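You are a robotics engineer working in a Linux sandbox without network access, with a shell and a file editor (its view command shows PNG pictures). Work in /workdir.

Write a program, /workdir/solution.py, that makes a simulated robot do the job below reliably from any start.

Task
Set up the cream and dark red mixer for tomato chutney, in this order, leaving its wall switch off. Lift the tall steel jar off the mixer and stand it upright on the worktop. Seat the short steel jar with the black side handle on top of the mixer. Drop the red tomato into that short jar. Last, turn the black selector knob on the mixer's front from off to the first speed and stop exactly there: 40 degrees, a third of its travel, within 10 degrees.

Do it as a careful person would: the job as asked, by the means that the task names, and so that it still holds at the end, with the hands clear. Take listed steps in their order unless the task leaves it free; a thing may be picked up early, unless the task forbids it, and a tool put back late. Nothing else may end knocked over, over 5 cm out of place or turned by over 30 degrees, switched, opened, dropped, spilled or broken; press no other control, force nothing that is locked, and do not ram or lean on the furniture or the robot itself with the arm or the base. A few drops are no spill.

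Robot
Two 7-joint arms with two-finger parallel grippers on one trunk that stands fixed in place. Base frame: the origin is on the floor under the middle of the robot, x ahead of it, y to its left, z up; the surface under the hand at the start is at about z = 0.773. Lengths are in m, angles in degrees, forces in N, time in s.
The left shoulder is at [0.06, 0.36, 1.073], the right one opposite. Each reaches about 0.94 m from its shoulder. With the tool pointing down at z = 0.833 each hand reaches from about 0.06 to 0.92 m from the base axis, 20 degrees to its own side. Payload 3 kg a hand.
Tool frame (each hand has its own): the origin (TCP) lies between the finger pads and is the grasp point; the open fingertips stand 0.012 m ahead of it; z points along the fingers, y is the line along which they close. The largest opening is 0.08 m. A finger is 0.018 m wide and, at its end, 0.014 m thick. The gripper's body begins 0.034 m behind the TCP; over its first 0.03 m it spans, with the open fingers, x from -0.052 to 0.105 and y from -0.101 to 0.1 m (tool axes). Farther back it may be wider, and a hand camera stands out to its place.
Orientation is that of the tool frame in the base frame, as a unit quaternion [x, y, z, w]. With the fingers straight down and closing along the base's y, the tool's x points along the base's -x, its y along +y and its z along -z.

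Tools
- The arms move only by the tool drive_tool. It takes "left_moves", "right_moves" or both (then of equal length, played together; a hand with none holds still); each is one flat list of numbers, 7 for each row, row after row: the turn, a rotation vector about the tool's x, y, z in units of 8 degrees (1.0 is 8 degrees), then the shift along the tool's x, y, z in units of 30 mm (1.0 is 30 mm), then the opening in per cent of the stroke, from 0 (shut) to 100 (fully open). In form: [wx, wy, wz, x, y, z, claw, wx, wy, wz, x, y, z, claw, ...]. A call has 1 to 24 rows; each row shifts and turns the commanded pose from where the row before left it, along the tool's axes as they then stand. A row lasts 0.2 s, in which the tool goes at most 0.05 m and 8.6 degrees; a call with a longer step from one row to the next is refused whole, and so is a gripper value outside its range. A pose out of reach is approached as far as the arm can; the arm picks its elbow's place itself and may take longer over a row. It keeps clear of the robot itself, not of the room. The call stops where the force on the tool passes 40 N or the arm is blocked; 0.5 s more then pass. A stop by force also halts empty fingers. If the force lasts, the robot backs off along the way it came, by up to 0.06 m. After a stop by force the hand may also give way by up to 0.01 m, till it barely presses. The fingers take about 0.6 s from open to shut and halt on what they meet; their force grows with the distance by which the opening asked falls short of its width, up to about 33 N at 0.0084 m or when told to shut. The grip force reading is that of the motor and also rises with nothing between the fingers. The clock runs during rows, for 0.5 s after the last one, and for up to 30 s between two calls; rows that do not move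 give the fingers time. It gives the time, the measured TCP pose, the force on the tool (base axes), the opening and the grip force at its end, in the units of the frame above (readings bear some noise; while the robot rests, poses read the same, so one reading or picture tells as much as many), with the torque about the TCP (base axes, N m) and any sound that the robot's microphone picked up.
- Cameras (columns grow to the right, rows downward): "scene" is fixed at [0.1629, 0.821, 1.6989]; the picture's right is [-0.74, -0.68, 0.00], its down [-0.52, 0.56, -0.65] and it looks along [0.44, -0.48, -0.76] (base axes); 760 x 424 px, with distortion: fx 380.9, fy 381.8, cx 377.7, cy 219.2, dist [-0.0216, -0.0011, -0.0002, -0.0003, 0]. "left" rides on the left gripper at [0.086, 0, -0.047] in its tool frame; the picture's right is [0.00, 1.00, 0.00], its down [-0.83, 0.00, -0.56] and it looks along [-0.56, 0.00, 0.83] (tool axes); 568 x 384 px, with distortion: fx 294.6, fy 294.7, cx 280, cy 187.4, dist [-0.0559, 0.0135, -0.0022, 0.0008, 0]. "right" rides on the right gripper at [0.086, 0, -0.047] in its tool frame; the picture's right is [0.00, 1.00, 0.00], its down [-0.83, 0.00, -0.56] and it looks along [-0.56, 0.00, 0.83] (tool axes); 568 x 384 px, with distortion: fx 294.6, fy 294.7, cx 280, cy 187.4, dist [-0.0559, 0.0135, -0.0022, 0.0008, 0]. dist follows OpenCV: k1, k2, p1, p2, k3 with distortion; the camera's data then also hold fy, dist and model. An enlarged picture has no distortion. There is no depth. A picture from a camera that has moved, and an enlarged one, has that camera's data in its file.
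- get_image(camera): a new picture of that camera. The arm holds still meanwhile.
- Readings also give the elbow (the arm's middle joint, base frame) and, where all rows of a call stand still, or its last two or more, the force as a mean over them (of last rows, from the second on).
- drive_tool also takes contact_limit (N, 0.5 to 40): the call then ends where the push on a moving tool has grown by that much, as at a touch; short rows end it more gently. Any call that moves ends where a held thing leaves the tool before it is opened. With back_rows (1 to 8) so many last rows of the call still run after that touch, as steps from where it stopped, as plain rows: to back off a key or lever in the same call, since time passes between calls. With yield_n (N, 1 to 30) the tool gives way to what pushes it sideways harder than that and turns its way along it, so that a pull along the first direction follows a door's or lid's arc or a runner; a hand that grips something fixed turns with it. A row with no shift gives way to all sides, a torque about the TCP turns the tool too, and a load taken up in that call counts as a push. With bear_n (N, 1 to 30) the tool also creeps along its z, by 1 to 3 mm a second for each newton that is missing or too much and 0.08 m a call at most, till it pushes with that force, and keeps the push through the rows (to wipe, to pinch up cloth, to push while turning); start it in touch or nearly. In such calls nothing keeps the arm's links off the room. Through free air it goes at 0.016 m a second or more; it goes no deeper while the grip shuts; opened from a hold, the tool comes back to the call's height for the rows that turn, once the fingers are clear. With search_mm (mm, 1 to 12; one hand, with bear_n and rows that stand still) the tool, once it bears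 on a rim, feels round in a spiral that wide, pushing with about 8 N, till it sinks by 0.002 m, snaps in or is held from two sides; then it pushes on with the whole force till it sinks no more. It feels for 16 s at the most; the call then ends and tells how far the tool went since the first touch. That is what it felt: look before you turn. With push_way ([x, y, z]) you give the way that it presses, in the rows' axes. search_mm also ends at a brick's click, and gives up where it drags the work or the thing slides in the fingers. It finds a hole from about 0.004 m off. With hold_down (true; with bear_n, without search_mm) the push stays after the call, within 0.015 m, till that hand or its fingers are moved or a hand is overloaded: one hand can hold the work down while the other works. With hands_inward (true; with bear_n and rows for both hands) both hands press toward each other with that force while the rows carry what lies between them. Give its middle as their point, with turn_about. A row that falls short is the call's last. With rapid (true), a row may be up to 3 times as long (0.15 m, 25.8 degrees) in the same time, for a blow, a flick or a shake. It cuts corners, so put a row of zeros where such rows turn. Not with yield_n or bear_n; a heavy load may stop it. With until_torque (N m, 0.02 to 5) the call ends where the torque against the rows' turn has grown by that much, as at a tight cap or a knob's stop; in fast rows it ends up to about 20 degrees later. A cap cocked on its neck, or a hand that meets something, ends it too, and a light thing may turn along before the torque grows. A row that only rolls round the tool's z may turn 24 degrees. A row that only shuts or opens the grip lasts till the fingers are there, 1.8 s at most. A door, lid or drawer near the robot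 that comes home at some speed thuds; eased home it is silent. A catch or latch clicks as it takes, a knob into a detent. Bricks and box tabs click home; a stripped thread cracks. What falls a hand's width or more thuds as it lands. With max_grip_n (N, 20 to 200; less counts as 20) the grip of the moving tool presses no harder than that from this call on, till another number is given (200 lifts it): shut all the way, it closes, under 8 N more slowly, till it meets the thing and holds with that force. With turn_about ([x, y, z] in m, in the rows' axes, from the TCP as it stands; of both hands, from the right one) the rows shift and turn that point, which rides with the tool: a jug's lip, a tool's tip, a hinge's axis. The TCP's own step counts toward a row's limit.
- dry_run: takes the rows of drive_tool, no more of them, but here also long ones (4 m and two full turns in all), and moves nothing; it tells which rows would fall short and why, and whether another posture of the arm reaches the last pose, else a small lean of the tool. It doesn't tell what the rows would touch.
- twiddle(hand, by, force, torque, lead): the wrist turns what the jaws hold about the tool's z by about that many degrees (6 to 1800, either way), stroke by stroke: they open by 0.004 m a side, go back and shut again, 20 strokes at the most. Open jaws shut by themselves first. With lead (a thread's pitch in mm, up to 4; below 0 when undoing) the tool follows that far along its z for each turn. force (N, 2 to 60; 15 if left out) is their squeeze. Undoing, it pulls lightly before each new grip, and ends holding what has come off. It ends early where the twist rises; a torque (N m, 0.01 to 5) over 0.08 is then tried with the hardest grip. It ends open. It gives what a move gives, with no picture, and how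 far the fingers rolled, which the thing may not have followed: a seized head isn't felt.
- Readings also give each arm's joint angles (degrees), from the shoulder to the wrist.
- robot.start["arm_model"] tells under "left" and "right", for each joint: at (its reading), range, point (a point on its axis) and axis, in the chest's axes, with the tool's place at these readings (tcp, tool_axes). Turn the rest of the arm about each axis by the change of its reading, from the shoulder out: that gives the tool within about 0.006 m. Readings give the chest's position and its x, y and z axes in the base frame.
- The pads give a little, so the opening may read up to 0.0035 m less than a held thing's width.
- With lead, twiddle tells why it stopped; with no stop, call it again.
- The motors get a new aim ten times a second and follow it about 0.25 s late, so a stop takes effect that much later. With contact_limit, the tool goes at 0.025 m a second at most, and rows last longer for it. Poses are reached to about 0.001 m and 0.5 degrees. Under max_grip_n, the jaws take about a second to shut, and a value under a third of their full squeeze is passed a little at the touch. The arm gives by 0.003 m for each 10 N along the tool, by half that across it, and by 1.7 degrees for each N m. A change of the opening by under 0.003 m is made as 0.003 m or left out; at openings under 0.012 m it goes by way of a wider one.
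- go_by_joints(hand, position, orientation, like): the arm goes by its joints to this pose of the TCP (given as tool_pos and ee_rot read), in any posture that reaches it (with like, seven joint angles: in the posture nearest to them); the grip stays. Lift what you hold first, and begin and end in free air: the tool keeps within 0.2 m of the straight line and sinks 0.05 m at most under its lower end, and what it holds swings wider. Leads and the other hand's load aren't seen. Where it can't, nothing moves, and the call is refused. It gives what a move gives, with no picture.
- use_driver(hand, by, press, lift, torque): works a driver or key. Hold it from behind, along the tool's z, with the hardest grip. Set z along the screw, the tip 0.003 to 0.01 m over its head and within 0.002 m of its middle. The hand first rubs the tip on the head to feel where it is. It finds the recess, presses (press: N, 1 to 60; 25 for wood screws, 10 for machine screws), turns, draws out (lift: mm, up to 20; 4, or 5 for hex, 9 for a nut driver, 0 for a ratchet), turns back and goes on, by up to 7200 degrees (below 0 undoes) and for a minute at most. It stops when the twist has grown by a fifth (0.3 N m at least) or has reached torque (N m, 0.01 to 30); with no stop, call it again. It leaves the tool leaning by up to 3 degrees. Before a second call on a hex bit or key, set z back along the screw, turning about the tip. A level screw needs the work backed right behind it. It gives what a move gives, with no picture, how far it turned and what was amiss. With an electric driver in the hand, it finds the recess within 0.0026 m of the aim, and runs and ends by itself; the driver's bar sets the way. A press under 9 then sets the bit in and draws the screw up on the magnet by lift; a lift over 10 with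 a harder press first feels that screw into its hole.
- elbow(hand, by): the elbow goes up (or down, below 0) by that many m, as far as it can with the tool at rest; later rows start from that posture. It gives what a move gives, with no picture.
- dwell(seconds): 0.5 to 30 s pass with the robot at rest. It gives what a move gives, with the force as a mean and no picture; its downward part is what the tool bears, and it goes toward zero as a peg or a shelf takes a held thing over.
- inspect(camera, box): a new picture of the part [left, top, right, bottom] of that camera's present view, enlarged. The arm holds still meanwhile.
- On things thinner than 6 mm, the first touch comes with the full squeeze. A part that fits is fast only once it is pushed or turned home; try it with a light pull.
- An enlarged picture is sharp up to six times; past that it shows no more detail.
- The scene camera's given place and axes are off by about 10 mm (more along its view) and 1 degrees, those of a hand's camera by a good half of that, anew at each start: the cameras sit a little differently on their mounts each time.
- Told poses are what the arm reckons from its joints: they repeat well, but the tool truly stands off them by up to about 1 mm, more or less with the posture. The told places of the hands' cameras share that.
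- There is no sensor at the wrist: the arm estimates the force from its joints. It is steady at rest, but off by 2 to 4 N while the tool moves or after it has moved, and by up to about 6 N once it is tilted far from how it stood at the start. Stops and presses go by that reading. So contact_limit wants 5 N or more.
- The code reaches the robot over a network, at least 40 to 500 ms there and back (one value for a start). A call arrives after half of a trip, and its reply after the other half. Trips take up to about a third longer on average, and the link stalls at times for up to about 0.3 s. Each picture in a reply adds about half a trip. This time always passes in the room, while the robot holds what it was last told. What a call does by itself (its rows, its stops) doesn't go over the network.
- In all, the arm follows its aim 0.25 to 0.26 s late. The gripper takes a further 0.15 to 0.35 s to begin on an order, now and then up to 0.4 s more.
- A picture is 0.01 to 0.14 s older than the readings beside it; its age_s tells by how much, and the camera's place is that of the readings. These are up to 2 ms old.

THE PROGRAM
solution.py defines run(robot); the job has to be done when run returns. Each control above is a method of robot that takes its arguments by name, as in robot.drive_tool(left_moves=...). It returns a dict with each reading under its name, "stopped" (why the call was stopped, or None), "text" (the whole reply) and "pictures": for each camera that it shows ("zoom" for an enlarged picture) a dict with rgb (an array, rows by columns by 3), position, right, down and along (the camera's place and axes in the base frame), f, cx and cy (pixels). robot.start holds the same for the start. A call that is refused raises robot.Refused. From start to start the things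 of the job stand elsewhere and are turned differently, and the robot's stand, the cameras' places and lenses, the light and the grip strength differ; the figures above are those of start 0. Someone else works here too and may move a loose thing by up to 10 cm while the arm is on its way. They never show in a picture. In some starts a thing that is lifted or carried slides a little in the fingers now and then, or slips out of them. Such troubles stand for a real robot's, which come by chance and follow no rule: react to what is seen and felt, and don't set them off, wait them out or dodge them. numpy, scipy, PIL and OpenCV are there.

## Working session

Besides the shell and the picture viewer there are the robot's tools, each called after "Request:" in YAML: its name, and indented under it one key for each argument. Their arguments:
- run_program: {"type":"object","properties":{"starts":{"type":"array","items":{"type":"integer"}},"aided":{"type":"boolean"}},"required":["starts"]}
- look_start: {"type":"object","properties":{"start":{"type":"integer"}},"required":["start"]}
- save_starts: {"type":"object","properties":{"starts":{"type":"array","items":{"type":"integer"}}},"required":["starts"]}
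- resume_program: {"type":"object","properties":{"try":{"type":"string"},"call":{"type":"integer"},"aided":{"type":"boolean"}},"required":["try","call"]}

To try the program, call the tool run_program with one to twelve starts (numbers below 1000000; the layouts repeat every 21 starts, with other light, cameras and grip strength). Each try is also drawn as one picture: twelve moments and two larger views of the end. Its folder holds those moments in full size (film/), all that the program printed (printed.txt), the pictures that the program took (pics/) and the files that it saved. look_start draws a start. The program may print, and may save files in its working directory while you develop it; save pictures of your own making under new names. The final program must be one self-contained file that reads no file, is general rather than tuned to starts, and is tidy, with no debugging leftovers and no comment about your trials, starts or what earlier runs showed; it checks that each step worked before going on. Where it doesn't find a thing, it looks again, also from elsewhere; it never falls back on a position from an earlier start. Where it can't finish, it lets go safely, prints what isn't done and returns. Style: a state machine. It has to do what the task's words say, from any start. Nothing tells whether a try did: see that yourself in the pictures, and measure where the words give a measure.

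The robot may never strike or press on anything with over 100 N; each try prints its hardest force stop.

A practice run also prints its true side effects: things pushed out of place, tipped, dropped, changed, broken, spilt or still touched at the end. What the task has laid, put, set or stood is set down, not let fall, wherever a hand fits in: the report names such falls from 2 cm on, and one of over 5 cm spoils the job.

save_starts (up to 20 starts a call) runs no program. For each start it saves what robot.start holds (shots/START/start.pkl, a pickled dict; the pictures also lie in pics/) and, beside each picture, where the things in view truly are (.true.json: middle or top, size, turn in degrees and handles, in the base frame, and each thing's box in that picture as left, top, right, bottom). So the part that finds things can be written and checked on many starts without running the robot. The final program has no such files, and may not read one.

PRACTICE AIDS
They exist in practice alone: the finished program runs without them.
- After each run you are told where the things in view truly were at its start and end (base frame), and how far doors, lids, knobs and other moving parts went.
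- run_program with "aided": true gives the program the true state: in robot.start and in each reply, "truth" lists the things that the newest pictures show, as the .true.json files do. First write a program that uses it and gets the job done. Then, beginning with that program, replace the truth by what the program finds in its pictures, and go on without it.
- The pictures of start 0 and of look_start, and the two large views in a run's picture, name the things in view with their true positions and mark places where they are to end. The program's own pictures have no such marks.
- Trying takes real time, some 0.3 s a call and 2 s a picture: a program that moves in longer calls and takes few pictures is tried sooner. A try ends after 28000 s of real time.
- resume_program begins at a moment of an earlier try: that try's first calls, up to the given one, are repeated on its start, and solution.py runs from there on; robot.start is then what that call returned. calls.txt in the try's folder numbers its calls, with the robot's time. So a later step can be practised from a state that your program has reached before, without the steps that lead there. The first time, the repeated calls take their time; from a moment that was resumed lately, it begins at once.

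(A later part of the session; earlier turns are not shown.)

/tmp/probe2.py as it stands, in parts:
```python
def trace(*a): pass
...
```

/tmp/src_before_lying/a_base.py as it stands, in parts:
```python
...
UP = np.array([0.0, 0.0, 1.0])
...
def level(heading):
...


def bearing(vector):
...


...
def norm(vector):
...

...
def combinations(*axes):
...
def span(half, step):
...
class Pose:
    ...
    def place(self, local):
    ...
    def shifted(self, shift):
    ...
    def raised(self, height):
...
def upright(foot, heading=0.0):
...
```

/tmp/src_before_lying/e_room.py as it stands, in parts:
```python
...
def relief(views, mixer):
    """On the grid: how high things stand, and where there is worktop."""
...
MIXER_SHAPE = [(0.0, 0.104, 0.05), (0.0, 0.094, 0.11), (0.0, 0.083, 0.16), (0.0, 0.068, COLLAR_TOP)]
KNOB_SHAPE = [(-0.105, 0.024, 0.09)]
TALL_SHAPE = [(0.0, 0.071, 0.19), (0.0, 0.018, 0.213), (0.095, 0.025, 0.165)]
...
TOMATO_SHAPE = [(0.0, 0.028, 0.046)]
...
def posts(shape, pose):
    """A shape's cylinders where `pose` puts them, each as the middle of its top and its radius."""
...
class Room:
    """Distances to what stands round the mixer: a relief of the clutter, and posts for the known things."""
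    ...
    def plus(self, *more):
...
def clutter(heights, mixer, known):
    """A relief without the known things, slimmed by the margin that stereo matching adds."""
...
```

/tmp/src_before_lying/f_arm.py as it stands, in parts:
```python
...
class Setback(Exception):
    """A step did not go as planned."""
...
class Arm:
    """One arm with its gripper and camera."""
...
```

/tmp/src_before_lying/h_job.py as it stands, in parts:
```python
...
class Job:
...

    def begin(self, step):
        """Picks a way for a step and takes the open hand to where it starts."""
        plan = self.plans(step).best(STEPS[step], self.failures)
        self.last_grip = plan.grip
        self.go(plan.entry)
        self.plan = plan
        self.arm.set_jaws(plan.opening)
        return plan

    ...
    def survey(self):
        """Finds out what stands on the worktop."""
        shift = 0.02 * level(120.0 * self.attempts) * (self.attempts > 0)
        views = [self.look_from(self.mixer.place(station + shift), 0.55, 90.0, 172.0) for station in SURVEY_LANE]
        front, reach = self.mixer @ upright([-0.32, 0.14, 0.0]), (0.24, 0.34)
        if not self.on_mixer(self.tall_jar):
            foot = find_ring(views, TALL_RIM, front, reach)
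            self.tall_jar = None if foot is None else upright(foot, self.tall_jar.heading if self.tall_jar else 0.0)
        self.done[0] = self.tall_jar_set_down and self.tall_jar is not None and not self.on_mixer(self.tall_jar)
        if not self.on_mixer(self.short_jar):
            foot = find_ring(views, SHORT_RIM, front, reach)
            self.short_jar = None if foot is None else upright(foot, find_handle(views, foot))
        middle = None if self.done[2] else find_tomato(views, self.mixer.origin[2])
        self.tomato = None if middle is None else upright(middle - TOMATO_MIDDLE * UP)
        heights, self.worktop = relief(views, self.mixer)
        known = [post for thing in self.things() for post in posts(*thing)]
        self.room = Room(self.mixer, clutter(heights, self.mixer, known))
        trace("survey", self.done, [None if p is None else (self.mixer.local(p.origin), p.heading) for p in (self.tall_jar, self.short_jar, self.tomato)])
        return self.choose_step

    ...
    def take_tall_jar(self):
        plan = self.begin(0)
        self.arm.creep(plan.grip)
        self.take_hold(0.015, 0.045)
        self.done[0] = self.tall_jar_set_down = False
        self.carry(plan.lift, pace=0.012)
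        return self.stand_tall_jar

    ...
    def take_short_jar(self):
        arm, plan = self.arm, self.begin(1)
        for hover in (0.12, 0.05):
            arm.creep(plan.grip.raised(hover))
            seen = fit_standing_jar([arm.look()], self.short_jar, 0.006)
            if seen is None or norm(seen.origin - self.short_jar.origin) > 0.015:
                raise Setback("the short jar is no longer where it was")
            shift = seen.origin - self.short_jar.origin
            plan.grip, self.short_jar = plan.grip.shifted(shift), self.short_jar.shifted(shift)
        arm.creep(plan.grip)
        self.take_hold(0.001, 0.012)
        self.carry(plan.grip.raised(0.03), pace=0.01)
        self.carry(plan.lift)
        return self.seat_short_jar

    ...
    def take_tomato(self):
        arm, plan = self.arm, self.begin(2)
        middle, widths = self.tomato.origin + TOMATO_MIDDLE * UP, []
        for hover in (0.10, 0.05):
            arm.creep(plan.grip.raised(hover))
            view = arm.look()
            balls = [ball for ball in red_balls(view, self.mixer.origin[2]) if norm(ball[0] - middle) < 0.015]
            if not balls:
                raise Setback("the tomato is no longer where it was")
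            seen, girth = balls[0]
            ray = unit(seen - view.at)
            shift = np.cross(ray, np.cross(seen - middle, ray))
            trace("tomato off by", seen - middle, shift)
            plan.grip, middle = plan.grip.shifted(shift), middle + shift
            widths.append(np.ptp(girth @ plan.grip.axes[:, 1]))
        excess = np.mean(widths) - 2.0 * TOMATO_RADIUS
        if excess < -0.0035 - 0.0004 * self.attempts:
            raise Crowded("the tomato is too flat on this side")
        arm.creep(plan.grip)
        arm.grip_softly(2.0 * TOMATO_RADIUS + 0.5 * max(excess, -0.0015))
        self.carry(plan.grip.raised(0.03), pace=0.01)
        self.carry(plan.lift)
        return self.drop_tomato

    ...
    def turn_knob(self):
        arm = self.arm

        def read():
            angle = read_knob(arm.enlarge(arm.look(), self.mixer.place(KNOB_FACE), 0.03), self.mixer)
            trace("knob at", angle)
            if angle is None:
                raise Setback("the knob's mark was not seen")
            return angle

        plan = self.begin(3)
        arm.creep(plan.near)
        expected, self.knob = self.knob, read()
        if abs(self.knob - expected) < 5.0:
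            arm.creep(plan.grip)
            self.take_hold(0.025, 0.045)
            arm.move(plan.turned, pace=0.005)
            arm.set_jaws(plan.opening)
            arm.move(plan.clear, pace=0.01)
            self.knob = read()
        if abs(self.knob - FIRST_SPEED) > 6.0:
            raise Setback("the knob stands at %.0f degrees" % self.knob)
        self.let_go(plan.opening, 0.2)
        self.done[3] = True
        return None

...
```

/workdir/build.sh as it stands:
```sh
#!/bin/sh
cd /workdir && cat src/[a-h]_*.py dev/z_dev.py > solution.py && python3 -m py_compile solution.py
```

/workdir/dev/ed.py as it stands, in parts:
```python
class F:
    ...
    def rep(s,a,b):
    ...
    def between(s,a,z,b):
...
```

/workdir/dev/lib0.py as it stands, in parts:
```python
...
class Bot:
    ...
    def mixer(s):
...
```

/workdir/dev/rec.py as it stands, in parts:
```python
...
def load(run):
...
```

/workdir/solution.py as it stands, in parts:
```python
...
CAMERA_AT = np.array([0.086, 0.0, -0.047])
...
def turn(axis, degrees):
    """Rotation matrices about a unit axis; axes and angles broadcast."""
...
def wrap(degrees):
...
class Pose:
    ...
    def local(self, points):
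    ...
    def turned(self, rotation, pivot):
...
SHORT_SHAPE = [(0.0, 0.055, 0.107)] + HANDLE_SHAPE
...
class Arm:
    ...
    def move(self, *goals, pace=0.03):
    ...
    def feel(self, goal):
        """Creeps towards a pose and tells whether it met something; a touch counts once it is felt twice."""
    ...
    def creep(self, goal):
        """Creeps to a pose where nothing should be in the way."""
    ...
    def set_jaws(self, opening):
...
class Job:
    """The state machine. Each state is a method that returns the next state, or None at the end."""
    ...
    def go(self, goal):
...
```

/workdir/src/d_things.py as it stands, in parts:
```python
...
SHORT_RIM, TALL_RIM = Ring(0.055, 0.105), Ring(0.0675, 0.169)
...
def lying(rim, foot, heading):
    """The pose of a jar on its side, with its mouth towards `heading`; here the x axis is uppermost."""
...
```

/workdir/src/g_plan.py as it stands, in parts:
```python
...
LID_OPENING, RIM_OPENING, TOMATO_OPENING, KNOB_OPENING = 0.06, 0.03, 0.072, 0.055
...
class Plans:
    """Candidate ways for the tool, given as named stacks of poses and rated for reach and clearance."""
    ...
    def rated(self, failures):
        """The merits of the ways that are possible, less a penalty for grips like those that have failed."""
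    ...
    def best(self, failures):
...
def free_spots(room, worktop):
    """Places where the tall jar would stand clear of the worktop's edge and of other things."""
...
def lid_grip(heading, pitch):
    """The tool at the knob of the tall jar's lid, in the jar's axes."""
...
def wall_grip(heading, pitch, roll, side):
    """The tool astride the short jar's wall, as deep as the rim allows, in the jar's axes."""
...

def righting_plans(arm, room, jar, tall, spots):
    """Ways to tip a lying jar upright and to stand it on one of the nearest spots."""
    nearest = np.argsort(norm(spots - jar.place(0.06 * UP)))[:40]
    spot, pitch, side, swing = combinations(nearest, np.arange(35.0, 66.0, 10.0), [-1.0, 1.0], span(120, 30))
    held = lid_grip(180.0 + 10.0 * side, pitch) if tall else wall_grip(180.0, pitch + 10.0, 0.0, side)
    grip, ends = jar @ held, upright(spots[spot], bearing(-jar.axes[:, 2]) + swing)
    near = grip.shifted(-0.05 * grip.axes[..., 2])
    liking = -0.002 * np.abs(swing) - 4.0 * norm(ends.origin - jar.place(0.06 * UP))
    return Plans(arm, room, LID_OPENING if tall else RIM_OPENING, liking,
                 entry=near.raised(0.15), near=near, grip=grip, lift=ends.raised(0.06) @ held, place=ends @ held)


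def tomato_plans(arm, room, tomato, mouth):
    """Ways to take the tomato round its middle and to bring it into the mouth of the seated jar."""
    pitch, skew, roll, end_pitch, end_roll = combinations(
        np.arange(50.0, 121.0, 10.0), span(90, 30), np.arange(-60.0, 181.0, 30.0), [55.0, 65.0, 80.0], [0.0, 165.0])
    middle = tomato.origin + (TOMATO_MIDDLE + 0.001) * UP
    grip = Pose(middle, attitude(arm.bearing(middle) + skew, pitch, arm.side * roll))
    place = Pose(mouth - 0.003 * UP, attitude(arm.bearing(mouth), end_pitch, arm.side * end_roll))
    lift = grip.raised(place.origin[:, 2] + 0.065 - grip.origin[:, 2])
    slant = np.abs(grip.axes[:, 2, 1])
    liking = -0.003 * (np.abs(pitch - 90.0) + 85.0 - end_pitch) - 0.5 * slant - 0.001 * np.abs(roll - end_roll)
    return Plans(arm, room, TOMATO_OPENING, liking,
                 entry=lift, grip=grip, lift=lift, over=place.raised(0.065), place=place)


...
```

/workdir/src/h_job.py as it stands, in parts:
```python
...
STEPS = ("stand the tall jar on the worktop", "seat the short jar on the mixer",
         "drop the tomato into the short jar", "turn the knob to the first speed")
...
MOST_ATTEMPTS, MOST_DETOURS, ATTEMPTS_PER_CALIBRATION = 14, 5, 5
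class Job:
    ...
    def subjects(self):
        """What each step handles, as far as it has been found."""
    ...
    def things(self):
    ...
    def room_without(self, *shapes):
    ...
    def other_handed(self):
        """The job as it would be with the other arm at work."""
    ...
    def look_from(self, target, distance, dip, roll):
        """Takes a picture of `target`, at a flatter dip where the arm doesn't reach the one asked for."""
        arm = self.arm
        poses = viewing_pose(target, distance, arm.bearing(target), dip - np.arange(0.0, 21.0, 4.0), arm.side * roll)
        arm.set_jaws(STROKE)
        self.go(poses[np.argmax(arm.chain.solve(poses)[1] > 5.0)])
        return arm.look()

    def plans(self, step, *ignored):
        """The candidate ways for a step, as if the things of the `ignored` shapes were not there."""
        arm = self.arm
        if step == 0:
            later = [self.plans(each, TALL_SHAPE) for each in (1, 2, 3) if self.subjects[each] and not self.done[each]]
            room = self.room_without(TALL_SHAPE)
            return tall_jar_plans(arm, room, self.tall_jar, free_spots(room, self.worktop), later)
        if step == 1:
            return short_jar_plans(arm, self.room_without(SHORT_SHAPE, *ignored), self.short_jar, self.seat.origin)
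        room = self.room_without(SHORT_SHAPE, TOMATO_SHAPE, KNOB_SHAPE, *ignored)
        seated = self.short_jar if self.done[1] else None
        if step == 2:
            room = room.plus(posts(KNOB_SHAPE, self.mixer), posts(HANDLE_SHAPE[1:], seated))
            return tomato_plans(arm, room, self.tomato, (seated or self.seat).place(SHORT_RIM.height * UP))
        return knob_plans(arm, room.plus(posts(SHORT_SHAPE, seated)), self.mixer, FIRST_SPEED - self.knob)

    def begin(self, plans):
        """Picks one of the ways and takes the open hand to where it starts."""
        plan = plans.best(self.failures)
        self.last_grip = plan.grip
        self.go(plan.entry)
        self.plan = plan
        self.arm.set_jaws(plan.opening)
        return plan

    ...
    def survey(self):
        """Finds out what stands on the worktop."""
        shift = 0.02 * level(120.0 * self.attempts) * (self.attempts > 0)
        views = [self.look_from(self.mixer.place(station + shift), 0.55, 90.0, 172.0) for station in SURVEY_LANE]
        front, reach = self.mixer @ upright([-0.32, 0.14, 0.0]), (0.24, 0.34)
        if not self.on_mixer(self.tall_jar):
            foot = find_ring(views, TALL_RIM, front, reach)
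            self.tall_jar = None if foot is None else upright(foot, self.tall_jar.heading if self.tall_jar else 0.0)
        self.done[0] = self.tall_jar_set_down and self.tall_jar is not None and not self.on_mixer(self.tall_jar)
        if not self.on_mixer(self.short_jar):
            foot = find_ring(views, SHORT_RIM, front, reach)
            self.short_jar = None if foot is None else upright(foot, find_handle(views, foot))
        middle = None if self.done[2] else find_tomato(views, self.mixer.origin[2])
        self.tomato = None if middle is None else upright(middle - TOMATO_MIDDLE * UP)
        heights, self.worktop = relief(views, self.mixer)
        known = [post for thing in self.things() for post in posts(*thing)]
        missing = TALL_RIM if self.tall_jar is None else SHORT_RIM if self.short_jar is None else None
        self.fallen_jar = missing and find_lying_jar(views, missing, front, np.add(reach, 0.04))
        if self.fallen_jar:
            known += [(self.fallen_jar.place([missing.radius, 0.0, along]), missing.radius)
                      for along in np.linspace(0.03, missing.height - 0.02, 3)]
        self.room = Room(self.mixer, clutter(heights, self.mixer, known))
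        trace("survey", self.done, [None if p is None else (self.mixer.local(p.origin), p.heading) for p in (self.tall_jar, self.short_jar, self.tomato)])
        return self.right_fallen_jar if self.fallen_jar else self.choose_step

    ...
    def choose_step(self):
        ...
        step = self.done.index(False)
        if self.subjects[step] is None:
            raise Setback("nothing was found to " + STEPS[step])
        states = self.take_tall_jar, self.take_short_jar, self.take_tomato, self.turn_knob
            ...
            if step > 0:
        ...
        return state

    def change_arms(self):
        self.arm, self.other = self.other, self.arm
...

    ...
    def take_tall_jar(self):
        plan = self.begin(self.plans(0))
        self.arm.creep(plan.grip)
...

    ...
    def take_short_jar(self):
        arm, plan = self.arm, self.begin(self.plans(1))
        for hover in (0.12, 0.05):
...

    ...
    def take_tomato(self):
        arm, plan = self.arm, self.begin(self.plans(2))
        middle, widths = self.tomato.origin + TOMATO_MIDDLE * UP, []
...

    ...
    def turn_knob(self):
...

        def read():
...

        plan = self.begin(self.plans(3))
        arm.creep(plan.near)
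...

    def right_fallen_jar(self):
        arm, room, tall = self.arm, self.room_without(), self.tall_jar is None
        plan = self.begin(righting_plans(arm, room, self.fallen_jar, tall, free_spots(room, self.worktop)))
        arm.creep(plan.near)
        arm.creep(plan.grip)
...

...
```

```bash
cd /workdir && awk '{print $1,$2,$4}' runs/063_start428/calls.txt | sed -n 90,140p | tr '\n' ';'; head -5 runs/063_start428/printed.txt
```

```text
90 198.8 drive_tool;91 203.7 drive_tool;92 203.8 get_image;93 209.7 drive_tool;94 209.8 get_image;95 212.5 drive_tool;96 215.7 drive_tool;97 217.2 drive_tool;98 219.9 go_by_joints;99 220.0 get_image;100 222.3 go_by_joints;101 222.4 get_image;102 226.6 go_by_joints;103 226.8 get_image;104 228.1 go_by_joints;105 228.2 get_image;106 229.6 go_by_joints;107 229.8 get_image;108 231.3 go_by_joints;109 231.4 get_image;110 232.8 go_by_joints;111 232.9 get_image;112 235.2 go_by_joints;113 235.3 get_image;114 243.4 go_by_joints;115 245.3 drive_tool;116 250.1 drive_tool;117 255.0 drive_tool;118 259.8 drive_tool;119 259.9 get_image;120 265.7 drive_tool;121 265.8 get_image;122 270.2 drive_tool;123 271.8 drive_tool;124 273.5 drive_tool;125 275.7 drive_tool;126 277.2 drive_tool;127 279.2 drive_tool;128 281.0 drive_tool;129 282.8 drive_tool;130 285.9 go_by_joints;131 286.0 get_image;132 287.7 go_by_joints;133 287.9 get_image;134 291.9 go_by_joints;135 292.0 get_image;136 293.4 go_by_joints;137 293.5 get_image;138 295.0 go_by_joints;139 295.1 get_image;140 297.4 go_by_joints;Setback in take_tall_jar: a move was stopped
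Setback in take_short_jar: the short jar is no longer where it was
Setback in take_short_jar: a move was stopped
Setback in choose_step: nothing was found to seat the short jar on the mixer
Setback in choose_step: nothing was found to seat the short jar on the mixer
```

Request:
resume_program:
  try: "063_start428"
  call: 129

```text
start 428: the program ran to its end; ended at 450 s after 105 calls; force stops 0; side effects: none; picture: runs/082_start428/film.png
truly, at the start (base frame, m): tall mixer jar middle [0.816, -0.235, 1.016], turned -3.0 degrees; main worktop top [0.64, 0.577, 0.771], turned -3.0 degrees; small mixer jar middle [0.395, -0.007, 0.823], turned -157.0 degrees; ripe tomato middle [0.27, -0.257, 0.789], turned -155.0 degrees; mixer speed knob middle [0.68, -0.227, 0.839], turned to 0.0 degrees (shut 0.0, open 120.0); tall mixer jar lid middle [0.792, -0.234, 1.122], turned -3.0 degrees; pressure cooker lid middle [0.515, -0.564, 1.066], turned 147.0 degrees; kadhi ladle middle [0.941, 0.198, 1.245], turned -93.0 degrees; pressure cooker middle [0.525, -0.571, 0.968], turned 147.0 degrees; puri press lid middle [0.638, 0.249, 0.895], turned to 110.0 degrees (shut 0.0, open 110.0); flour sieve middle [0.947, 0.315, 1.301], turned -93.0 degrees; brass pestle middle [0.7, 0.072, 0.858], turned -3.0 degrees
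truly, at the end (base frame, m): tall mixer jar middle [0.582, -0.053, 0.856], turned 18.0 degrees; main worktop top [0.64, 0.577, 0.771], turned -3.0 degrees; small mixer jar middle [0.413, 0.163, 0.81], turned 125.0 degrees; mixer jar seat top [0.792, -0.234, 0.931], turned -3.0 degrees; ripe tomato middle [0.27, -0.257, 0.789], turned -155.0 degrees; mixer speed knob middle [0.68, -0.227, 0.839], turned to 0.0 degrees (shut 0.0, open 120.0); tall mixer jar lid middle [0.559, -0.061, 0.962], turned 18.0 degrees
truly, parts that move: mixer speed knob turns from 0 (shut) to 120 (open) degrees: 0 at the start, 0 to 0 on the way, 0 at the end; puri press lid turns from 0 (shut) to 110 (open) degrees: 110 at the start, 110 to 110 on the way, 110 at the end; mixer wall switch turns from -11 (shut) to 11 (open) degrees: -11 at the start, -11 to -11 on the way, -11 at the end; coconut scraper crank turns from 0 (shut) to 360 (open) degrees: -0.4 at the start, -0.4 to -0.4 on the way, -0.4 at the end; top ladle drawer slides from 0 (shut) to 430 (open) mm: 0 at the start, 0 to 0 on the way, 0 at the end; puri press lever turns from 0 (shut) to 120 (open) degrees: 120 at the start, 120 to 120 on the way, 120 at the end; mixer coupler turns from 0 (shut) to 360 (open) degrees: 0 at the start, 0 to 0 on the way, 0 at the end
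Setback in find_mixer: the mixer was not seen
Setback in right_fallen_jar: there is no room for a grip
Setback in right_fallen_jar: there is no room for a grip
Setback in right_fallen_jar: there is no room for a grip
Setback in right_fallen_jar: there is no room for a grip
Setback in right_fallen_jar: there is no room for a grip
Not done: stand the tall jar on the worktop
Not done: seat the short jar on the mixer
Not done: drop the tomato into the short jar
Not done: turn the knob to the first speed
```

```bash
cd /workdir/dev && grep "^plan \|lying" ../runs/082_start428/log.txt | head -4 | cut -c1-160; cat > /tmp/ri.py <<'E'
from rec import *
import time
R=load('082_start428'); S=[r for r in R if r.state=='survey'][:6]; V=[r.view() for r in S]; mixer=S[0].mixer
start=pickle.load(open('/workdir/shots/8/start.pkl','rb'))
rob=SimpleNamespace(start=start); arms=Arm(rob,'right'),Arm(rob,'left')
heights,top=relief(V,mixer); last=R[-1]
jar=lying(SHORT_RIM,np.array([0.3814,0.1137,mixer.origin[2]]),34.)
known=posts(MIXER_SHAPE,mixer)+posts(KNOB_SHAPE,mixer)+posts(TALL_SHAPE,last.tall)+posts(TOMATO_SHAPE,last.tomato)
room=Room(mixer,clutter(heights,mixer,known+[(jar.place([.055,0,a]),.055) for a in (.03,.057,.085)])).plus(known)
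spots=free_spots(room,top)
for arm in arms:
    P=righting_plans(arm,room,jar,False,spots); d=P.dev
    print(arm.hand,P.possible.sum(),[(d[:,k]>t).mean().round(2) for k,t in enumerate((0,-.25,-.25,-3))],d[P.merit.argmax()])
room=Room(mixer).plus(known[:5]); spots=free_spots(room,top)
for tall in (True,False):
  for at in ([-0.2,0.05],[-0.35,0.0],[-0.2,0.2],[-0.38,0.25]):
    row=[]
    for h in range(0,360,45):
        jar=lying(TALL_RIM if tall else SHORT_RIM,mixer.place(at+[0])-0.07*level(h),float(h))
        P=righting_plans(arms[0],room,jar,tall,spots); row.append('%5.1f(%3.0f)'%(P.rated([]).max(),P.dev[:,0].max()))
    print(tall,at,*row)
E
PYTHONPATH=.:$PYTHONPATH python /tmp/ri.py
```

```text
lying 0.105 0.7516 [0.3818 0.1139 0.8223] 33.2827
plan 2880 -8133.4793 -90.0 -1.35 0.1612 [('grip', np.float64(47.0), np.float64(123.0)), ('place', np.float64(45.0), np.float64(3.0))]
lying 0.105 0.742 [0.3826 0.1131 0.8223] 32.2744
plan 2880 -8134.1074 -90.0 -1.35 -0.105 [('grip', np.float64(47.0), np.float64(122.0)), ('place', np.float64(45.0), np.float64(2.0))]
right 0 [np.float64(0.0), np.float64(0.93), np.float64(0.0), np.float64(1.0)] [-90.       5.2651  -1.1728  -0.2638]
left 0 [np.float64(0.07), np.float64(0.5), np.float64(0.0), np.float64(1.0)] [14.4178  1.7262 -1.6    -0.7593]
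True [-0.2, 0.05]  -inf(-90)  -inf(-90)  -inf(-90)  -1.0(  4)  -inf(-90)  -inf(-90)  -0.9( 53)  -inf( 33)
True [-0.35, 0.0]  -inf( 36)  -0.7( 23)  -1.0(  8)  -2.1(  0)  -inf(-90)  -inf(-90)  -inf( 25)  -0.4( 45)
True [-0.2, 0.2]  -inf(-90)  -inf(-90)  -inf(-90)  -2.7(  6)  -inf(-27)  -inf(-90)  -2.1( 51)  -inf( 44)
True [-0.38, 0.25]  -inf( 18)  -inf(-90)  -inf(-19)  -inf(-90)  -inf(-90)  -inf(-90)  -1.4( 21)  -0.3( 60)
False [-0.2, 0.05]  -inf(-90)  -inf(  4)  -0.4( 54)  -0.4( 42)  -inf(-90)  -inf(-90)  -3.0( 31)  -inf( 32)
False [-0.35, 0.0]  -inf( 13)  -0.8( 13)  -0.7( 20)  -0.9(  9)  -inf(-27)  -inf(-30)  -inf( 10)  -1.5( 21)
False [-0.2, 0.2]  -inf(-90)  -inf(-90)  -2.0( 42)  -0.4( 54)  -0.8( 32)  -inf(-90)  -0.8( 42)  -1.5( 30)
False [-0.38, 0.25]  -1.2( 35)  -inf(-33)  -0.6( 40)  -0.3( 54)  -0.6( 27)  -inf(-90)  -0.7( 18)  -0.4( 34)
```

```bash
cd /workdir/dev && cat > /tmp/e.py <<'E'
from ed import F
F('g_plan.py').between('def righting_plans(','def tomato_plans(','''def righting_plans(arm, room, jar, tall, spots):
    """Ways to tip a lying jar upright and to stand it on one of the nearest spots."""
    distance = norm(spots - jar.place(0.06 * UP))
    spot, pitch, skew, side, swing = combinations(
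        np.argsort(distance)[:42:3], np.arange(35.0, 66.0, 10.0), span(40, 20), [0] if tall else [-1, 1], span(120, 30))
    held = lid_grip(180.0 + skew, pitch) if tall else wall_grip(180.0 + skew, pitch + 10.0, 0.0, side)
    grip, ends = jar @ held, upright(spots[spot], bearing(-jar.axes[:, 2]) + swing)
    near = grip.shifted(-0.05 * grip.axes[..., 2])
    liking = -0.002 * np.abs(swing) - 0.006 * np.abs(skew) - 3.0 * distance[spot]
    return Plans(arm, room, LID_OPENING if tall else RIM_OPENING, liking,
                 entry=near.raised(0.15), near=near, grip=grip, lift=ends.raised(0.06) @ held, place=ends @ held)


''')
F('h_job.py').rep('''        arm = self.arm
        if step == 0:
''','''        arm = self.arm
        if self.fallen_jar:
            room = self.room_without()
            return righting_plans(arm, room, self.fallen_jar, self.tall_jar is None, free_spots(room, self.worktop))
        if step == 0:
''').rep("return self.right_fallen_jar if self.fallen_jar else self.choose_step","return self.choose_step").between('''        if self.subjects[step] is None:
''','''    def change_arms''','''        if not (self.subjects[step] or self.fallen_jar):
            raise Setback("nothing was found to " + STEPS[step])
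        states = self.take_tall_jar, self.take_short_jar, self.take_tomato, self.turn_knob
        direct = self.right_fallen_jar if self.fallen_jar else states[step]
        merits = {direct: self.plans(step).rated(self.failures).max()}
        if merits[direct] < -1.0 and self.detours < MOST_DETOURS:
            merits[self.change_arms] = self.other_handed().plans(step).rated(self.failures).max() - 0.6
            if step > 0 and not self.fallen_jar:
                merits[self.take_tall_jar] = self.plans(step, TALL_SHAPE).rated(self.failures).max() - 0.9
        trace("options", {state.__name__: round(merit, 2) for state, merit in merits.items()})
        state = max(merits, key=merits.get)
        self.detours += state != direct
        return state

''').rep('''        arm, room, tall = self.arm, self.room_without(), self.tall_jar is None
        plan = self.begin(righting_plans(arm, room, self.fallen_jar, tall, free_spots(room, self.worktop)))
''','''        tall = self.tall_jar is None
        arm, plan = self.arm, self.begin(0 if tall else 1)
''').rep('''    def begin(self, plans):
        """Picks one of the ways and takes the open hand to where it starts."""
        plan = plans.best(self.failures)
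''','''    def begin(self, step):
        """Picks a way for a step and takes the open hand to where it starts."""
        plan = self.plans(step).best(self.failures)
''').rep("self.begin(self.plans(0))","self.begin(0)").rep("self.begin(self.plans(1))","self.begin(1)").rep("self.begin(self.plans(2))","self.begin(2)").rep("self.begin(self.plans(3))","self.begin(3)").rep('''"""The candidate ways for a step, as if the things of the `ignored` shapes were not there."""''','''"""The candidate ways for a step, as if the `ignored` shapes were not there; a fallen jar comes first."""''')
E
PYTHONPATH=.:$PYTHONPATH python /tmp/e.py; grep -c "def tomato_plans\|def change_arms" ../src/g_plan.py ../src/h_job.py; PYTHONPATH=.:$PYTHONPATH python /tmp/ri.py; cat /tmp/probe2.py | head -30
```

```text
../src/g_plan.py:1
../src/h_job.py:1
right 0 [np.float64(0.0), np.float64(0.78), np.float64(0.0), np.float64(1.0)] [-90.       3.6266  -0.127   -1.2142]
left 0 [np.float64(0.14), np.float64(0.6), np.float64(0.0), np.float64(1.0)] [35.7769  2.1608 -1.6    -0.5579]
True [-0.2, 0.05]  -inf(-90)  -inf( 12)  -0.6( 28)  -0.5( 29)  -0.7( 27)  -inf( 32)  -1.0( 60)  -inf( 47)
True [-0.35, 0.0]  -inf( 56)  -0.5( 49)  -0.7( 38)  -0.6( 17)  -1.3(  6)  -inf(  8)  -inf( 42)  -0.5( 59)
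True [-0.2, 0.2]  -inf(-90)  -inf(-90)  -inf( 23)  -0.9( 27)  -0.7( 37)  -0.8( 34)  -1.5( 60)  -inf( 38)
True [-0.38, 0.25]  -inf( -3)  -inf(-90)  -0.6( 35)  -0.6( 28)  -0.5( 29)  -inf(-90)  -0.4( 43)  -0.2( 64)
False [-0.2, 0.05]  -inf( 36)  -1.2( 13)  -0.3( 60)  -0.4( 58)  -inf(-13)  -1.4(  3)  -0.9( 37)  -2.2( 57)
False [-0.35, 0.0]  -0.6( 57)  -0.6( 55)  -0.4( 56)  -0.5( 47)  -inf(-24)  -inf(-24)  -inf( 17)  -1.0( 41)
False [-0.2, 0.2]  -inf( 20)  -inf(-90)  -1.8( 42)  -0.3( 57)  -0.6( 55)  -inf( -4)  -0.7( 41)  -1.3( 57)
False [-0.38, 0.25]  -0.6( 61)  -0.9( 27)  -0.5( 42)  -0.2( 60)  -0.4( 57)  -inf(  2)  -0.7( 32)  -0.3( 41)

def trace(*a): pass
def run(robot):
    h='right'; arm=Arm(robot,h); home=arm.pose
    def f(r): return '%.1f/%.1f'%(1000*r[h+'_width'],r[h+'_grip_force'])+('!' if r['stopped'] else '')
    def jaw(w,n=2,say=True,**k):
        arm.opening=w/1000; r=arm.drive(np.zeros((n,6)),**k)
        if say: print(w,f(r),f(robot.dwell(seconds=2)),end=' | ')
    def size():
        jaw(72,say=False); at=arm.aim; arm.move(home.raised(0.05)); v=arm.look()
        print('size',[[round(1000*np.ptp(g@level(bearing(home.axes[:,1])+a)),1) for a in (0,45,90,135)] for _,g in red_balls(v,home.origin[2]-0.0195)])
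        arm.move(at)
    def roll(a): arm.move(home.turned(turn(UP,a),home.origin))
    np.set_printoptions(legacy='1.25')
```

```bash
cd /workdir && cat > /tmp/topple.py <<'E'

_choose=Job.choose_step
def choose_step(self):
    n=getattr(self,'toppled',0)
    if n and not self.fallen_jar:
        print('after', self.tall_jar is not None, self.short_jar is not None, self.done); self.done=[True]*4; return None
    if n or not self.done[0]: return _choose(self)
    self.toppled=1; arm=self.arm
    tall=KIND; shape,rim,jar=(TALL_SHAPE,TALL_RIM,self.tall_jar) if tall else (SHORT_SHAPE,SHORT_RIM,self.short_jar)
    room=self.room_without(shape); spots=free_spots(room,self.worktop); rnd=np.random.default_rng(int(1e4*self.mixer.origin[0]))
    spots=spots[np.argsort(-np.minimum(room.distance(spots+0.16*UP),self.mixer.local(spots)[:,0]+0.45))[:12]]
    s,h,az,side=combinations(np.arange(len(spots)),np.arange(0,360,30.),np.arange(0,360,30.),[-1,1])
    held=lid_grip(180.+0*h,45.+0*h) if tall else wall_grip(180.+0*h,55.+0*h,0.,side)
    up=upright(jar.origin,jar.heading+az); down=lying(rim,spots[s]-0.5*rim.height*level(h),h)
    hand=np.abs(wrap(az)); ok=(hand<120)&(tall|(np.abs(wrap(bearing(held.origin)+az))>50)&(np.abs(wrap(bearing(held.place(CAMERA_AT))+az))>50))
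    place=down@held; back=place.shifted(-0.06*place.axes[...,2])
    p=Plans(arm,room,0.06 if tall else 0.03,np.where(ok,rnd.random(12)[(h/30).astype(int)],-9),entry=(up@held).raised(.15),grip=up@held,lift=(up@held).raised(.07),over=(upright(spots[s],h+180)@held).raised(.07),place=place,back=back).best([])
    self.go(p.entry); arm.set_jaws(p.opening); arm.creep(p.grip); arm.set_jaws(0.); arm.move(p.lift,p.over); arm.move(p.place.raised(0.008),pace=0.012); arm.set_jaws(p.opening); arm.move(p.back,p.back.raised(.2),pace=.015)
    return self.inspect_mixer
Job.choose_step=choose_step
MOST_ATTEMPTS=4
E
./build.sh; (echo "KIND=False"; cat /tmp/topple.py) >> solution.py
```

```text
(no output)
```

Request:
run_program:
  starts: [441,445,446]

```text
start 441: the program ran to its end; ended at 145 s after 78 calls; force stops 0; side effects: none; picture: runs/083_start441/film.png
truly, at the start (base frame, m): tall mixer jar middle [0.861, -0.07, 1.018], turned 7.0 degrees; main worktop top [0.545, 0.698, 0.773], turned 7.0 degrees; small mixer jar middle [0.64, -0.106, 0.826], turned 91.0 degrees; mixer jar seat top [0.837, -0.073, 0.933], turned 7.0 degrees; ripe tomato middle [0.448, 0.106, 0.791], turned -83.0 degrees; mixer speed knob middle [0.726, -0.086, 0.841], turned to 0.0 degrees (shut 0.0, open 120.0); puri press lid middle [0.6, 0.375, 0.897], turned to 110.0 degrees (shut 0.0, open 110.0); tall mixer jar lid middle [0.837, -0.073, 1.125], turned 7.0 degrees; pressure cooker lid middle [0.622, -0.447, 1.069], turned 157.0 degrees; brass mortar middle [0.58, 0.229, 0.816], turned 7.0 degrees; brass pestle middle [0.692, 0.212, 0.861], turned 7.0 degrees; pressure cooker middle [0.633, -0.452, 0.97], turned 157.0 degrees; peeled chikoo middle [0.688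, 0.349, 0.796], turned 4.0 degrees; small mixer jar lid middle [0.381, 0.377, 0.794], turned 7.0 degrees; small steel bowl middle [0.696, 0.355, 0.788], turned 94.0 degrees
truly, at the end (base frame, m): tall mixer jar middle [0.36, 0.207, 0.858], turned 34.0 degrees; main worktop top [0.545, 0.698, 0.773], turned 7.0 degrees; small mixer jar middle [0.64, -0.106, 0.826], turned 91.0 degrees; mixer jar seat top [0.837, -0.073, 0.933], turned 7.0 degrees; ripe tomato middle [0.448, 0.106, 0.791], turned -83.0 degrees; mixer speed knob middle [0.726, -0.086, 0.841], turned to 0.0 degrees (shut 0.0, open 120.0); tall mixer jar lid middle [0.339, 0.194, 0.965], turned 34.0 degrees
truly, parts that move: mixer speed knob turns from 0 (shut) to 120 (open) degrees: 0 at the start, 0 to 0 on the way, 0 at the end; puri press lid turns from 0 (shut) to 110 (open) degrees: 110 at the start, 110 to 110 on the way, 110 at the end; mixer wall switch turns from -11 (shut) to 11 (open) degrees: -11 at the start, -11 to -11 on the way, -11 at the end; coconut scraper crank turns from 0 (shut) to 360 (open) degrees: -0.4 at the start, -0.4 to -0.4 on the way, -0.4 at the end; mixer coupler turns from 0 (shut) to 360 (open) degrees: 0 at the start, 0 to 0 on the way, 0 at the end
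Setback in choose_step: there is no room for a grip
after True True [True, False, False, False]

start 445: the program ran to its end; ended at 163 s after 77 calls; force stops 0; side effects: none; picture: runs/083_start445/film.png
truly, at the start (base frame, m): tall mixer jar middle [0.91, -0.352, 1.018], turned 0.0 degrees; main worktop top [0.683, 0.447, 0.773], turned 0.0 degrees; small mixer jar middle [0.472, -0.108, 0.826], turned 104.0 degrees; mixer jar seat top [0.885, -0.352, 0.933], turned 0.0 degrees; ripe tomato middle [0.464, -0.418, 0.791], turned -169.0 degrees; mixer speed knob middle [0.774, -0.353, 0.841], turned to 0.0 degrees (shut 0.0, open 120.0); tall mixer jar lid middle [0.885, -0.352, 1.125], turned 0.0 degrees; pressure cooker lid middle [0.63, -0.7, 1.069], turned 150.0 degrees; puri press lid middle [0.701, 0.12, 0.897], turned to 110.0 degrees (shut 0.0, open 110.0)
truly, at the end (base frame, m): tall mixer jar middle [0.644, -0.167, 0.858], turned 18.0 degrees; main worktop top [0.683, 0.447, 0.773], turned 0.0 degrees; small mixer jar middle [0.472, -0.108, 0.826], turned 104.0 degrees; mixer jar seat top [0.885, -0.352, 0.933], turned 0.0 degrees; ripe tomato middle [0.464, -0.418, 0.791], turned -169.0 degrees; mixer speed knob middle [0.774, -0.353, 0.841], turned to 0.0 degrees (shut 0.0, open 120.0); tall mixer jar lid middle [0.62, -0.175, 0.965], turned 18.0 degrees
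truly, parts that move: mixer speed knob turns from 0 (shut) to 120 (open) degrees: 0 at the start, 0 to 0 on the way, 0 at the end; puri press lid turns from 0 (shut) to 110 (open) degrees: 110 at the start, 110 to 110 on the way, 110 at the end; mixer wall switch turns from -11 (shut) to 11 (open) degrees: -11 at the start, -11 to -11 on the way, -11 at the end; coconut scraper crank turns from 0 (shut) to 360 (open) degrees: -0.4 at the start, -0.4 to -0.4 on the way, -0.4 at the end; mixer coupler turns from 0 (shut) to 360 (open) degrees: -0 at the start, -0 to -0 on the way, -0 at the end
Setback in choose_step: there is no room for a grip
after True True [True, False, False, False]

start 446: the program ran to its end; ended at 159 s after 77 calls; force stops 0; side effects: none; picture: runs/083_start446/film.png
truly, at the start (base frame, m): tall mixer jar middle [0.846, -0.383, 1.014], turned -5.0 degrees; main worktop top [0.686, 0.433, 0.769], turned -5.0 degrees; small mixer jar middle [0.55, -0.26, 0.822], turned 53.0 degrees; mixer jar seat top [0.822, -0.381, 0.929], turned -5.0 degrees; ripe tomato middle [0.368, -0.182, 0.787], turned 158.0 degrees; mixer speed knob middle [0.711, -0.372, 0.837], turned to 0.0 degrees (shut 0.0, open 120.0); puri press lid middle [0.677, 0.105, 0.893], turned to 110.0 degrees (shut 0.0, open 110.0); kadhi ladle middle [0.979, 0.048, 1.244], turned -95.0 degrees; brass mortar middle [0.629, -0.034, 0.812], turned -5.0 degrees; brass pestle middle [0.736, -0.073, 0.856], turned -5.0 degrees; flour sieve middle [0.988, 0.165, 1.299], turned -95.0 degrees
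truly, at the end (base frame, m): tall mixer jar middle [0.494, -0.48, 0.854], turned -18.0 degrees; main worktop top [0.686, 0.433, 0.769], turned -5.0 degrees; small mixer jar middle [0.55, -0.26, 0.822], turned 53.0 degrees; mixer jar seat top [0.822, -0.381, 0.929], turned -5.0 degrees; ripe tomato middle [0.368, -0.182, 0.787], turned 158.0 degrees; mixer speed knob middle [0.711, -0.372, 0.837], turned to 0.0 degrees (shut 0.0, open 120.0); tall mixer jar lid middle [0.47, -0.472, 0.96], turned -18.0 degrees
truly, parts that move: mixer speed knob turns from 0 (shut) to 120 (open) degrees: 0 at the start, 0 to 0 on the way, 0 at the end; puri press lid turns from 0 (shut) to 110 (open) degrees: 110 at the start, 110 to 110 on the way, 110 at the end; mixer wall switch turns from -11 (shut) to 11 (open) degrees: -11 at the start, -11 to -11 on the way, -11 at the end; coconut scraper crank turns from 0 (shut) to 360 (open) degrees: -0.4 at the start, -0.4 to -0.4 on the way, -0.4 at the end; mixer coupler turns from 0 (shut) to 360 (open) degrees: 0 at the start, 0 to 0 on the way, 0 at the end
Setback in choose_step: there is no room for a grip
after True True [True, False, False, False]
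```

```bash
cd /workdir && grep "^plan " runs/083_*/log.txt | cut -c1-180 | sed 's/np.float64//g'
```

```text
runs/083_start441/log.txt:plan 1440 -1.2064 25.6357 2.7394 16.5545 [('grip', (55.0), (-90.0)), ('place', (55.0), (-62.0))]
runs/083_start441/log.txt:plan 3456 -8260.4971 -90.0 -2.0 5.7165 [('grip', (55.0), (2.0)), ('place', (37.0), (90.0))]
runs/083_start445/log.txt:plan 1440 -1.6081 13.6202 3.6177 14.2219 [('grip', (65.0), (-90.0)), ('place', (65.0), (-72.0))]
runs/083_start445/log.txt:plan 3456 -9334.5598 -90.0 -1.4971 -2.8294 [('grip', (55.0), (14.0)), ('place', (37.0), (90.0))]
runs/083_start446/log.txt:plan 738 -1.6699 16.5637 1.7167 8.9683 [('grip', (75.0), (-112.0)), ('place', (75.0), (-125.0))]
runs/083_start446/log.txt:plan 3456 -34396.2825 -90.0 -3.3426 -10.48 [('grip', (55.0), (-38.0)), ('place', (37.0), (90.0))]
```

```bash
cd /workdir/dev && cat > /tmp/fx.py <<'E'
from rec import *
exec(open('/tmp/topple.py').read()); import sys
_b=Plans.best
def b(s,f):
    d=s.dev; print('  ',s.possible.sum(),[(d[:,k]>t).mean().round(2) for k,t in enumerate((0,-.25,-.25,-3))],d[s.merit.argmax()]); raise StopIteration
Plans.best=b
for KIND in (False,True):
  for n in (441,445,446):
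    R=load('083_start%d'%n); S=[r for r in R if r.state=='survey'][-6:]; V=[r.view() for r in S]; r=S[0]
    job=Job(SimpleNamespace(start=pickle.load(open('/workdir/shots/%d/start.pkl'%(n%21),'rb'))))
    job.mixer,job.tall_jar,job.short_jar,job.tomato=r.mixer,r.tall,[x.short for x in R if x.short][-1],r.tomato
    heights,job.worktop=relief(V,job.mixer); job.room=Room(job.mixer,clutter(heights,job.mixer,[p for t in job.things() for p in posts(*t)])); job.done[0]=True
    try: job.choose_step()
    except StopIteration: pass
E
PYTHONPATH=.:$PYTHONPATH python /tmp/fx.py | sed 's/np.float64//g'
```

```text
   0 [(0.03), (0.76), (0.33), (0.25)] [23.54    5.225   0.5938 -9.    ]
   0 [(0.03), (0.54), (0.04), (0.25)] [ 8.0663  1.3232 -1.2729 -9.    ]
   0 [(0.01), (0.66), (0.2), (0.25)] [24.5951  5.2247  0.0418 -9.    ]
   0 [(0.02), (0.56), (0.29), (0.58)] [46.0523 -1.4856 -1.2732 -9.    ]
   16 [(0.01), (0.72), (0.34), (0.58)] [43.9749  5.2415  0.4836  0.8382]
   0 [(0.03), (0.39), (0.1), (0.58)] [ 6.0147  0.8771 -0.8365 -9.    ]
```

```bash
cd /workdir && cat > /tmp/topple.py <<'E'

_choose=Job.choose_step
def choose_step(self):
    n=getattr(self,'toppled',0)
    if n and not self.fallen_jar:
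        print('after', self.tall_jar is not None, self.short_jar is not None, self.done); self.done=[True]*4; return None
    if n: return _choose(self)
    self.toppled=1; arm=self.arm
    tall=KIND; shape,rim,jar=(TALL_SHAPE,TALL_RIM,self.tall_jar) if tall else (SHORT_SHAPE,SHORT_RIM,self.short_jar)
    room=self.room_without(shape); spots=free_spots(room,self.worktop); rnd=np.random.default_rng(int(1e4*self.mixer.origin[0]))
    spots=spots[np.argsort(-np.minimum(room.distance(spots+0.16*UP),self.mixer.local(spots)[:,0]+0.47))[:8]]
    s,h,az,side,pitch=combinations(np.arange(len(spots)),np.arange(0,360,30.),np.arange(0,360,30.),[-1,1],[60.,75.])
    held=lid_grip(180.+0*h,pitch-15) if tall else wall_grip(180.+0*h,pitch-10,180.,side)
    up=upright(jar.origin,jar.heading+az); base=upright(spots[s]-0.5*rim.height*level(h),h+180)
    down=base.turned(turn(level(h+90),65.+0*h),base.origin).raised(0.056)
    ok=tall|(np.abs(wrap(bearing(held.origin)+az))>40)&(np.abs(wrap(bearing(held.place(CAMERA_AT))+az))>50)&(np.abs(wrap(az))<135)
    place=down@held; back=place.shifted(-0.06*place.axes[...,2]); lift=up.raised(0.07) if tall else up.raised(.15)
    over=base.raised(lift.origin[:,2]-base.origin[:,2])
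    p=Plans(arm,room,0.06 if tall else 0.04,np.where(ok,rnd.random(12)[(h/30).astype(int)],-9),entry=lift@held,grip=up@held,lift=lift@held,over=over@held,place=place,back=back).best([])
    self.go(p.entry); arm.set_jaws(p.opening); arm.creep(p.grip); arm.set_jaws(0.); arm.move(p.lift,p.over); arm.feel(p.place); arm.set_jaws(p.opening); arm.move(p.back,p.back.raised(.2),pace=.015)
    return self.inspect_mixer
Job.choose_step=choose_step
MOST_ATTEMPTS=4
E
cd dev; PYTHONPATH=.:$PYTHONPATH python /tmp/fx.py | sed 's/np.float64//g'; cd ..; ./build.sh; (echo "KIND=False"; cat /tmp/topple.py) >> solution.py
```

```text
   271 [(0.17), (0.89), (0.72), (0.5)] [29.0406  8.239   1.2853  0.8442]
   84 [(0.17), (0.78), (0.31), (0.5)] [17.1773  7.4043  1.0621  0.9726]
   298 [(0.15), (0.97), (0.62), (0.5)] [40.9413 10.0714  1.5136  0.9015]
   462 [(0.11), (0.97), (0.81), (1.0)] [27.0951  5.4624  1.3739  0.8442]
   600 [(0.16), (0.98), (0.81), (1.0)] [43.5492  9.35    2.1453  0.8382]
   116 [(0.12), (0.89), (0.4), (1.0)] [32.1897  7.4012  0.5868  0.9015]
```

Request:
run_program:
  starts: [441,445,446]

```text
start 441: the program ran to its end; ended at 102 s after 61 calls; force stops 0; side effects: none; picture: runs/084_start441/film.png
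truly, at the start (base frame, m): tall mixer jar middle [0.861, -0.07, 1.018], turned 7.0 degrees; main worktop top [0.545, 0.698, 0.773], turned 7.0 degrees; small mixer jar middle [0.64, -0.106, 0.826], turned 91.0 degrees; mixer jar seat top [0.837, -0.073, 0.933], turned 7.0 degrees; ripe tomato middle [0.448, 0.106, 0.791], turned -83.0 degrees; mixer speed knob middle [0.726, -0.086, 0.841], turned to 0.0 degrees (shut 0.0, open 120.0); puri press lid middle [0.6, 0.375, 0.897], turned to 110.0 degrees (shut 0.0, open 110.0); tall mixer jar lid middle [0.837, -0.073, 1.125], turned 7.0 degrees; pressure cooker lid middle [0.622, -0.447, 1.069], turned 157.0 degrees; brass mortar middle [0.58, 0.229, 0.816], turned 7.0 degrees; brass pestle middle [0.692, 0.212, 0.861], turned 7.0 degrees; pressure cooker middle [0.633, -0.452, 0.97], turned 157.0 degrees; peeled chikoo middle [0.688, 0.349, 0.796], turned 4.0 degrees; small mixer jar lid middle [0.381, 0.377, 0.794], turned 7.0 degrees; small steel bowl middle [0.696, 0.355, 0.788], turned 94.0 degrees
truly, at the end (base frame, m): tall mixer jar middle [0.861, -0.07, 1.018], turned 7.0 degrees; main worktop top [0.545, 0.698, 0.773], turned 7.0 degrees; small mixer jar middle [0.562, -0.033, 0.845], turned 37.0 degrees; mixer jar seat top [0.837, -0.073, 0.933], turned 7.0 degrees; ripe tomato middle [0.448, 0.106, 0.791], turned -83.0 degrees; mixer speed knob middle [0.726, -0.086, 0.841], turned to 0.0 degrees (shut 0.0, open 120.0); tall mixer jar lid middle [0.837, -0.073, 1.125], turned 7.0 degrees
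truly, parts that move: mixer speed knob turns from 0 (shut) to 120 (open) degrees: 0 at the start, 0 to 0 on the way, 0 at the end; puri press lid turns from 0 (shut) to 110 (open) degrees: 110 at the start, 110 to 110 on the way, 110 at the end; mixer wall switch turns from -11 (shut) to 11 (open) degrees: -11 at the start, -11 to -11 on the way, -11 at the end; top ladle drawer slides from 0 (shut) to 430 (open) mm: 31.4 at the start, 31.4 to 31.4 on the way, 31.4 at the end; large burner knob turns from 0 (shut) to 160 (open) degrees: 0 at the start, 0 to 0 on the way, 0 at the end
after True True [False, False, False, False]

start 445: the program ran to its end; ended at 118 s after 61 calls; force stops 0; side effects: none; picture: runs/084_start445/film.png
truly, at the start (base frame, m): tall mixer jar middle [0.91, -0.352, 1.018], turned 0.0 degrees; main worktop top [0.683, 0.447, 0.773], turned 0.0 degrees; small mixer jar middle [0.472, -0.108, 0.826], turned 104.0 degrees; mixer jar seat top [0.885, -0.352, 0.933], turned 0.0 degrees; ripe tomato middle [0.464, -0.418, 0.791], turned -169.0 degrees; mixer speed knob middle [0.774, -0.353, 0.841], turned to 0.0 degrees (shut 0.0, open 120.0); tall mixer jar lid middle [0.885, -0.352, 1.125], turned 0.0 degrees; pressure cooker lid middle [0.63, -0.7, 1.069], turned 150.0 degrees; puri press lid middle [0.701, 0.12, 0.897], turned to 110.0 degrees (shut 0.0, open 110.0)
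truly, at the end (base frame, m): tall mixer jar middle [0.91, -0.352, 1.018], turned 0.0 degrees; main worktop top [0.683, 0.447, 0.773], turned 0.0 degrees; small mixer jar middle [0.711, -0.37, 0.826], turned -52.0 degrees; mixer jar seat top [0.885, -0.352, 0.933], turned 0.0 degrees; ripe tomato middle [0.464, -0.418, 0.791], turned -169.0 degrees; mixer speed knob middle [0.774, -0.353, 0.841], turned to 0.0 degrees (shut 0.0, open 120.0); tall mixer jar lid middle [0.885, -0.352, 1.125], turned 0.0 degrees
truly, parts that move: mixer speed knob turns from 0 (shut) to 120 (open) degrees: 0 at the start, 0 to 0 on the way, 0 at the end; puri press lid turns from 0 (shut) to 110 (open) degrees: 110 at the start, 110 to 110 on the way, 110 at the end; mixer wall switch turns from -11 (shut) to 11 (open) degrees: -11 at the start, -11 to -11 on the way, -11 at the end; top ladle drawer slides from 0 (shut) to 430 (open) mm: 51 at the start, 51 to 51 on the way, 51 at the end
after True True [False, False, False, False]

start 446: the program ran to its end; ended at 122 s after 60 calls; force stops 0; side effects: none; picture: runs/084_start446/film.png
truly, at the start (base frame, m): tall mixer jar middle [0.846, -0.383, 1.014], turned -5.0 degrees; main worktop top [0.686, 0.433, 0.769], turned -5.0 degrees; small mixer jar middle [0.55, -0.26, 0.822], turned 53.0 degrees; mixer jar seat top [0.822, -0.381, 0.929], turned -5.0 degrees; ripe tomato middle [0.368, -0.182, 0.787], turned 158.0 degrees; mixer speed knob middle [0.711, -0.372, 0.837], turned to 0.0 degrees (shut 0.0, open 120.0); puri press lid middle [0.677, 0.105, 0.893], turned to 110.0 degrees (shut 0.0, open 110.0); kadhi ladle middle [0.979, 0.048, 1.244], turned -95.0 degrees; brass mortar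 middle [0.629, -0.034, 0.812], turned -5.0 degrees; brass pestle middle [0.736, -0.073, 0.856], turned -5.0 degrees; flour sieve middle [0.988, 0.165, 1.299], turned -95.0 degrees
truly, at the end (base frame, m): tall mixer jar middle [0.846, -0.383, 1.014], turned -5.0 degrees; main worktop top [0.686, 0.433, 0.769], turned -5.0 degrees; small mixer jar middle [0.547, -0.262, 0.809], turned -125.0 degrees; mixer jar seat top [0.822, -0.381, 0.929], turned -5.0 degrees; ripe tomato middle [0.368, -0.182, 0.787], turned 158.0 degrees; mixer speed knob middle [0.711, -0.372, 0.837], turned to 0.0 degrees (shut 0.0, open 120.0); tall mixer jar lid middle [0.822, -0.381, 1.12], turned -5.0 degrees
truly, parts that move: mixer speed knob turns from 0 (shut) to 120 (open) degrees: 0 at the start, 0 to 0 on the way, 0 at the end; puri press lid turns from 0 (shut) to 110 (open) degrees: 110 at the start, 110 to 110 on the way, 110 at the end; mixer wall switch turns from -11 (shut) to 11 (open) degrees: -11 at the start, -11 to -11 on the way, -11 at the end; coconut scraper crank turns from 0 (shut) to 360 (open) degrees: -0.4 at the start, -0.4 to -0.4 on the way, -0.4 at the end
after True True [False, False, False, False]
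```

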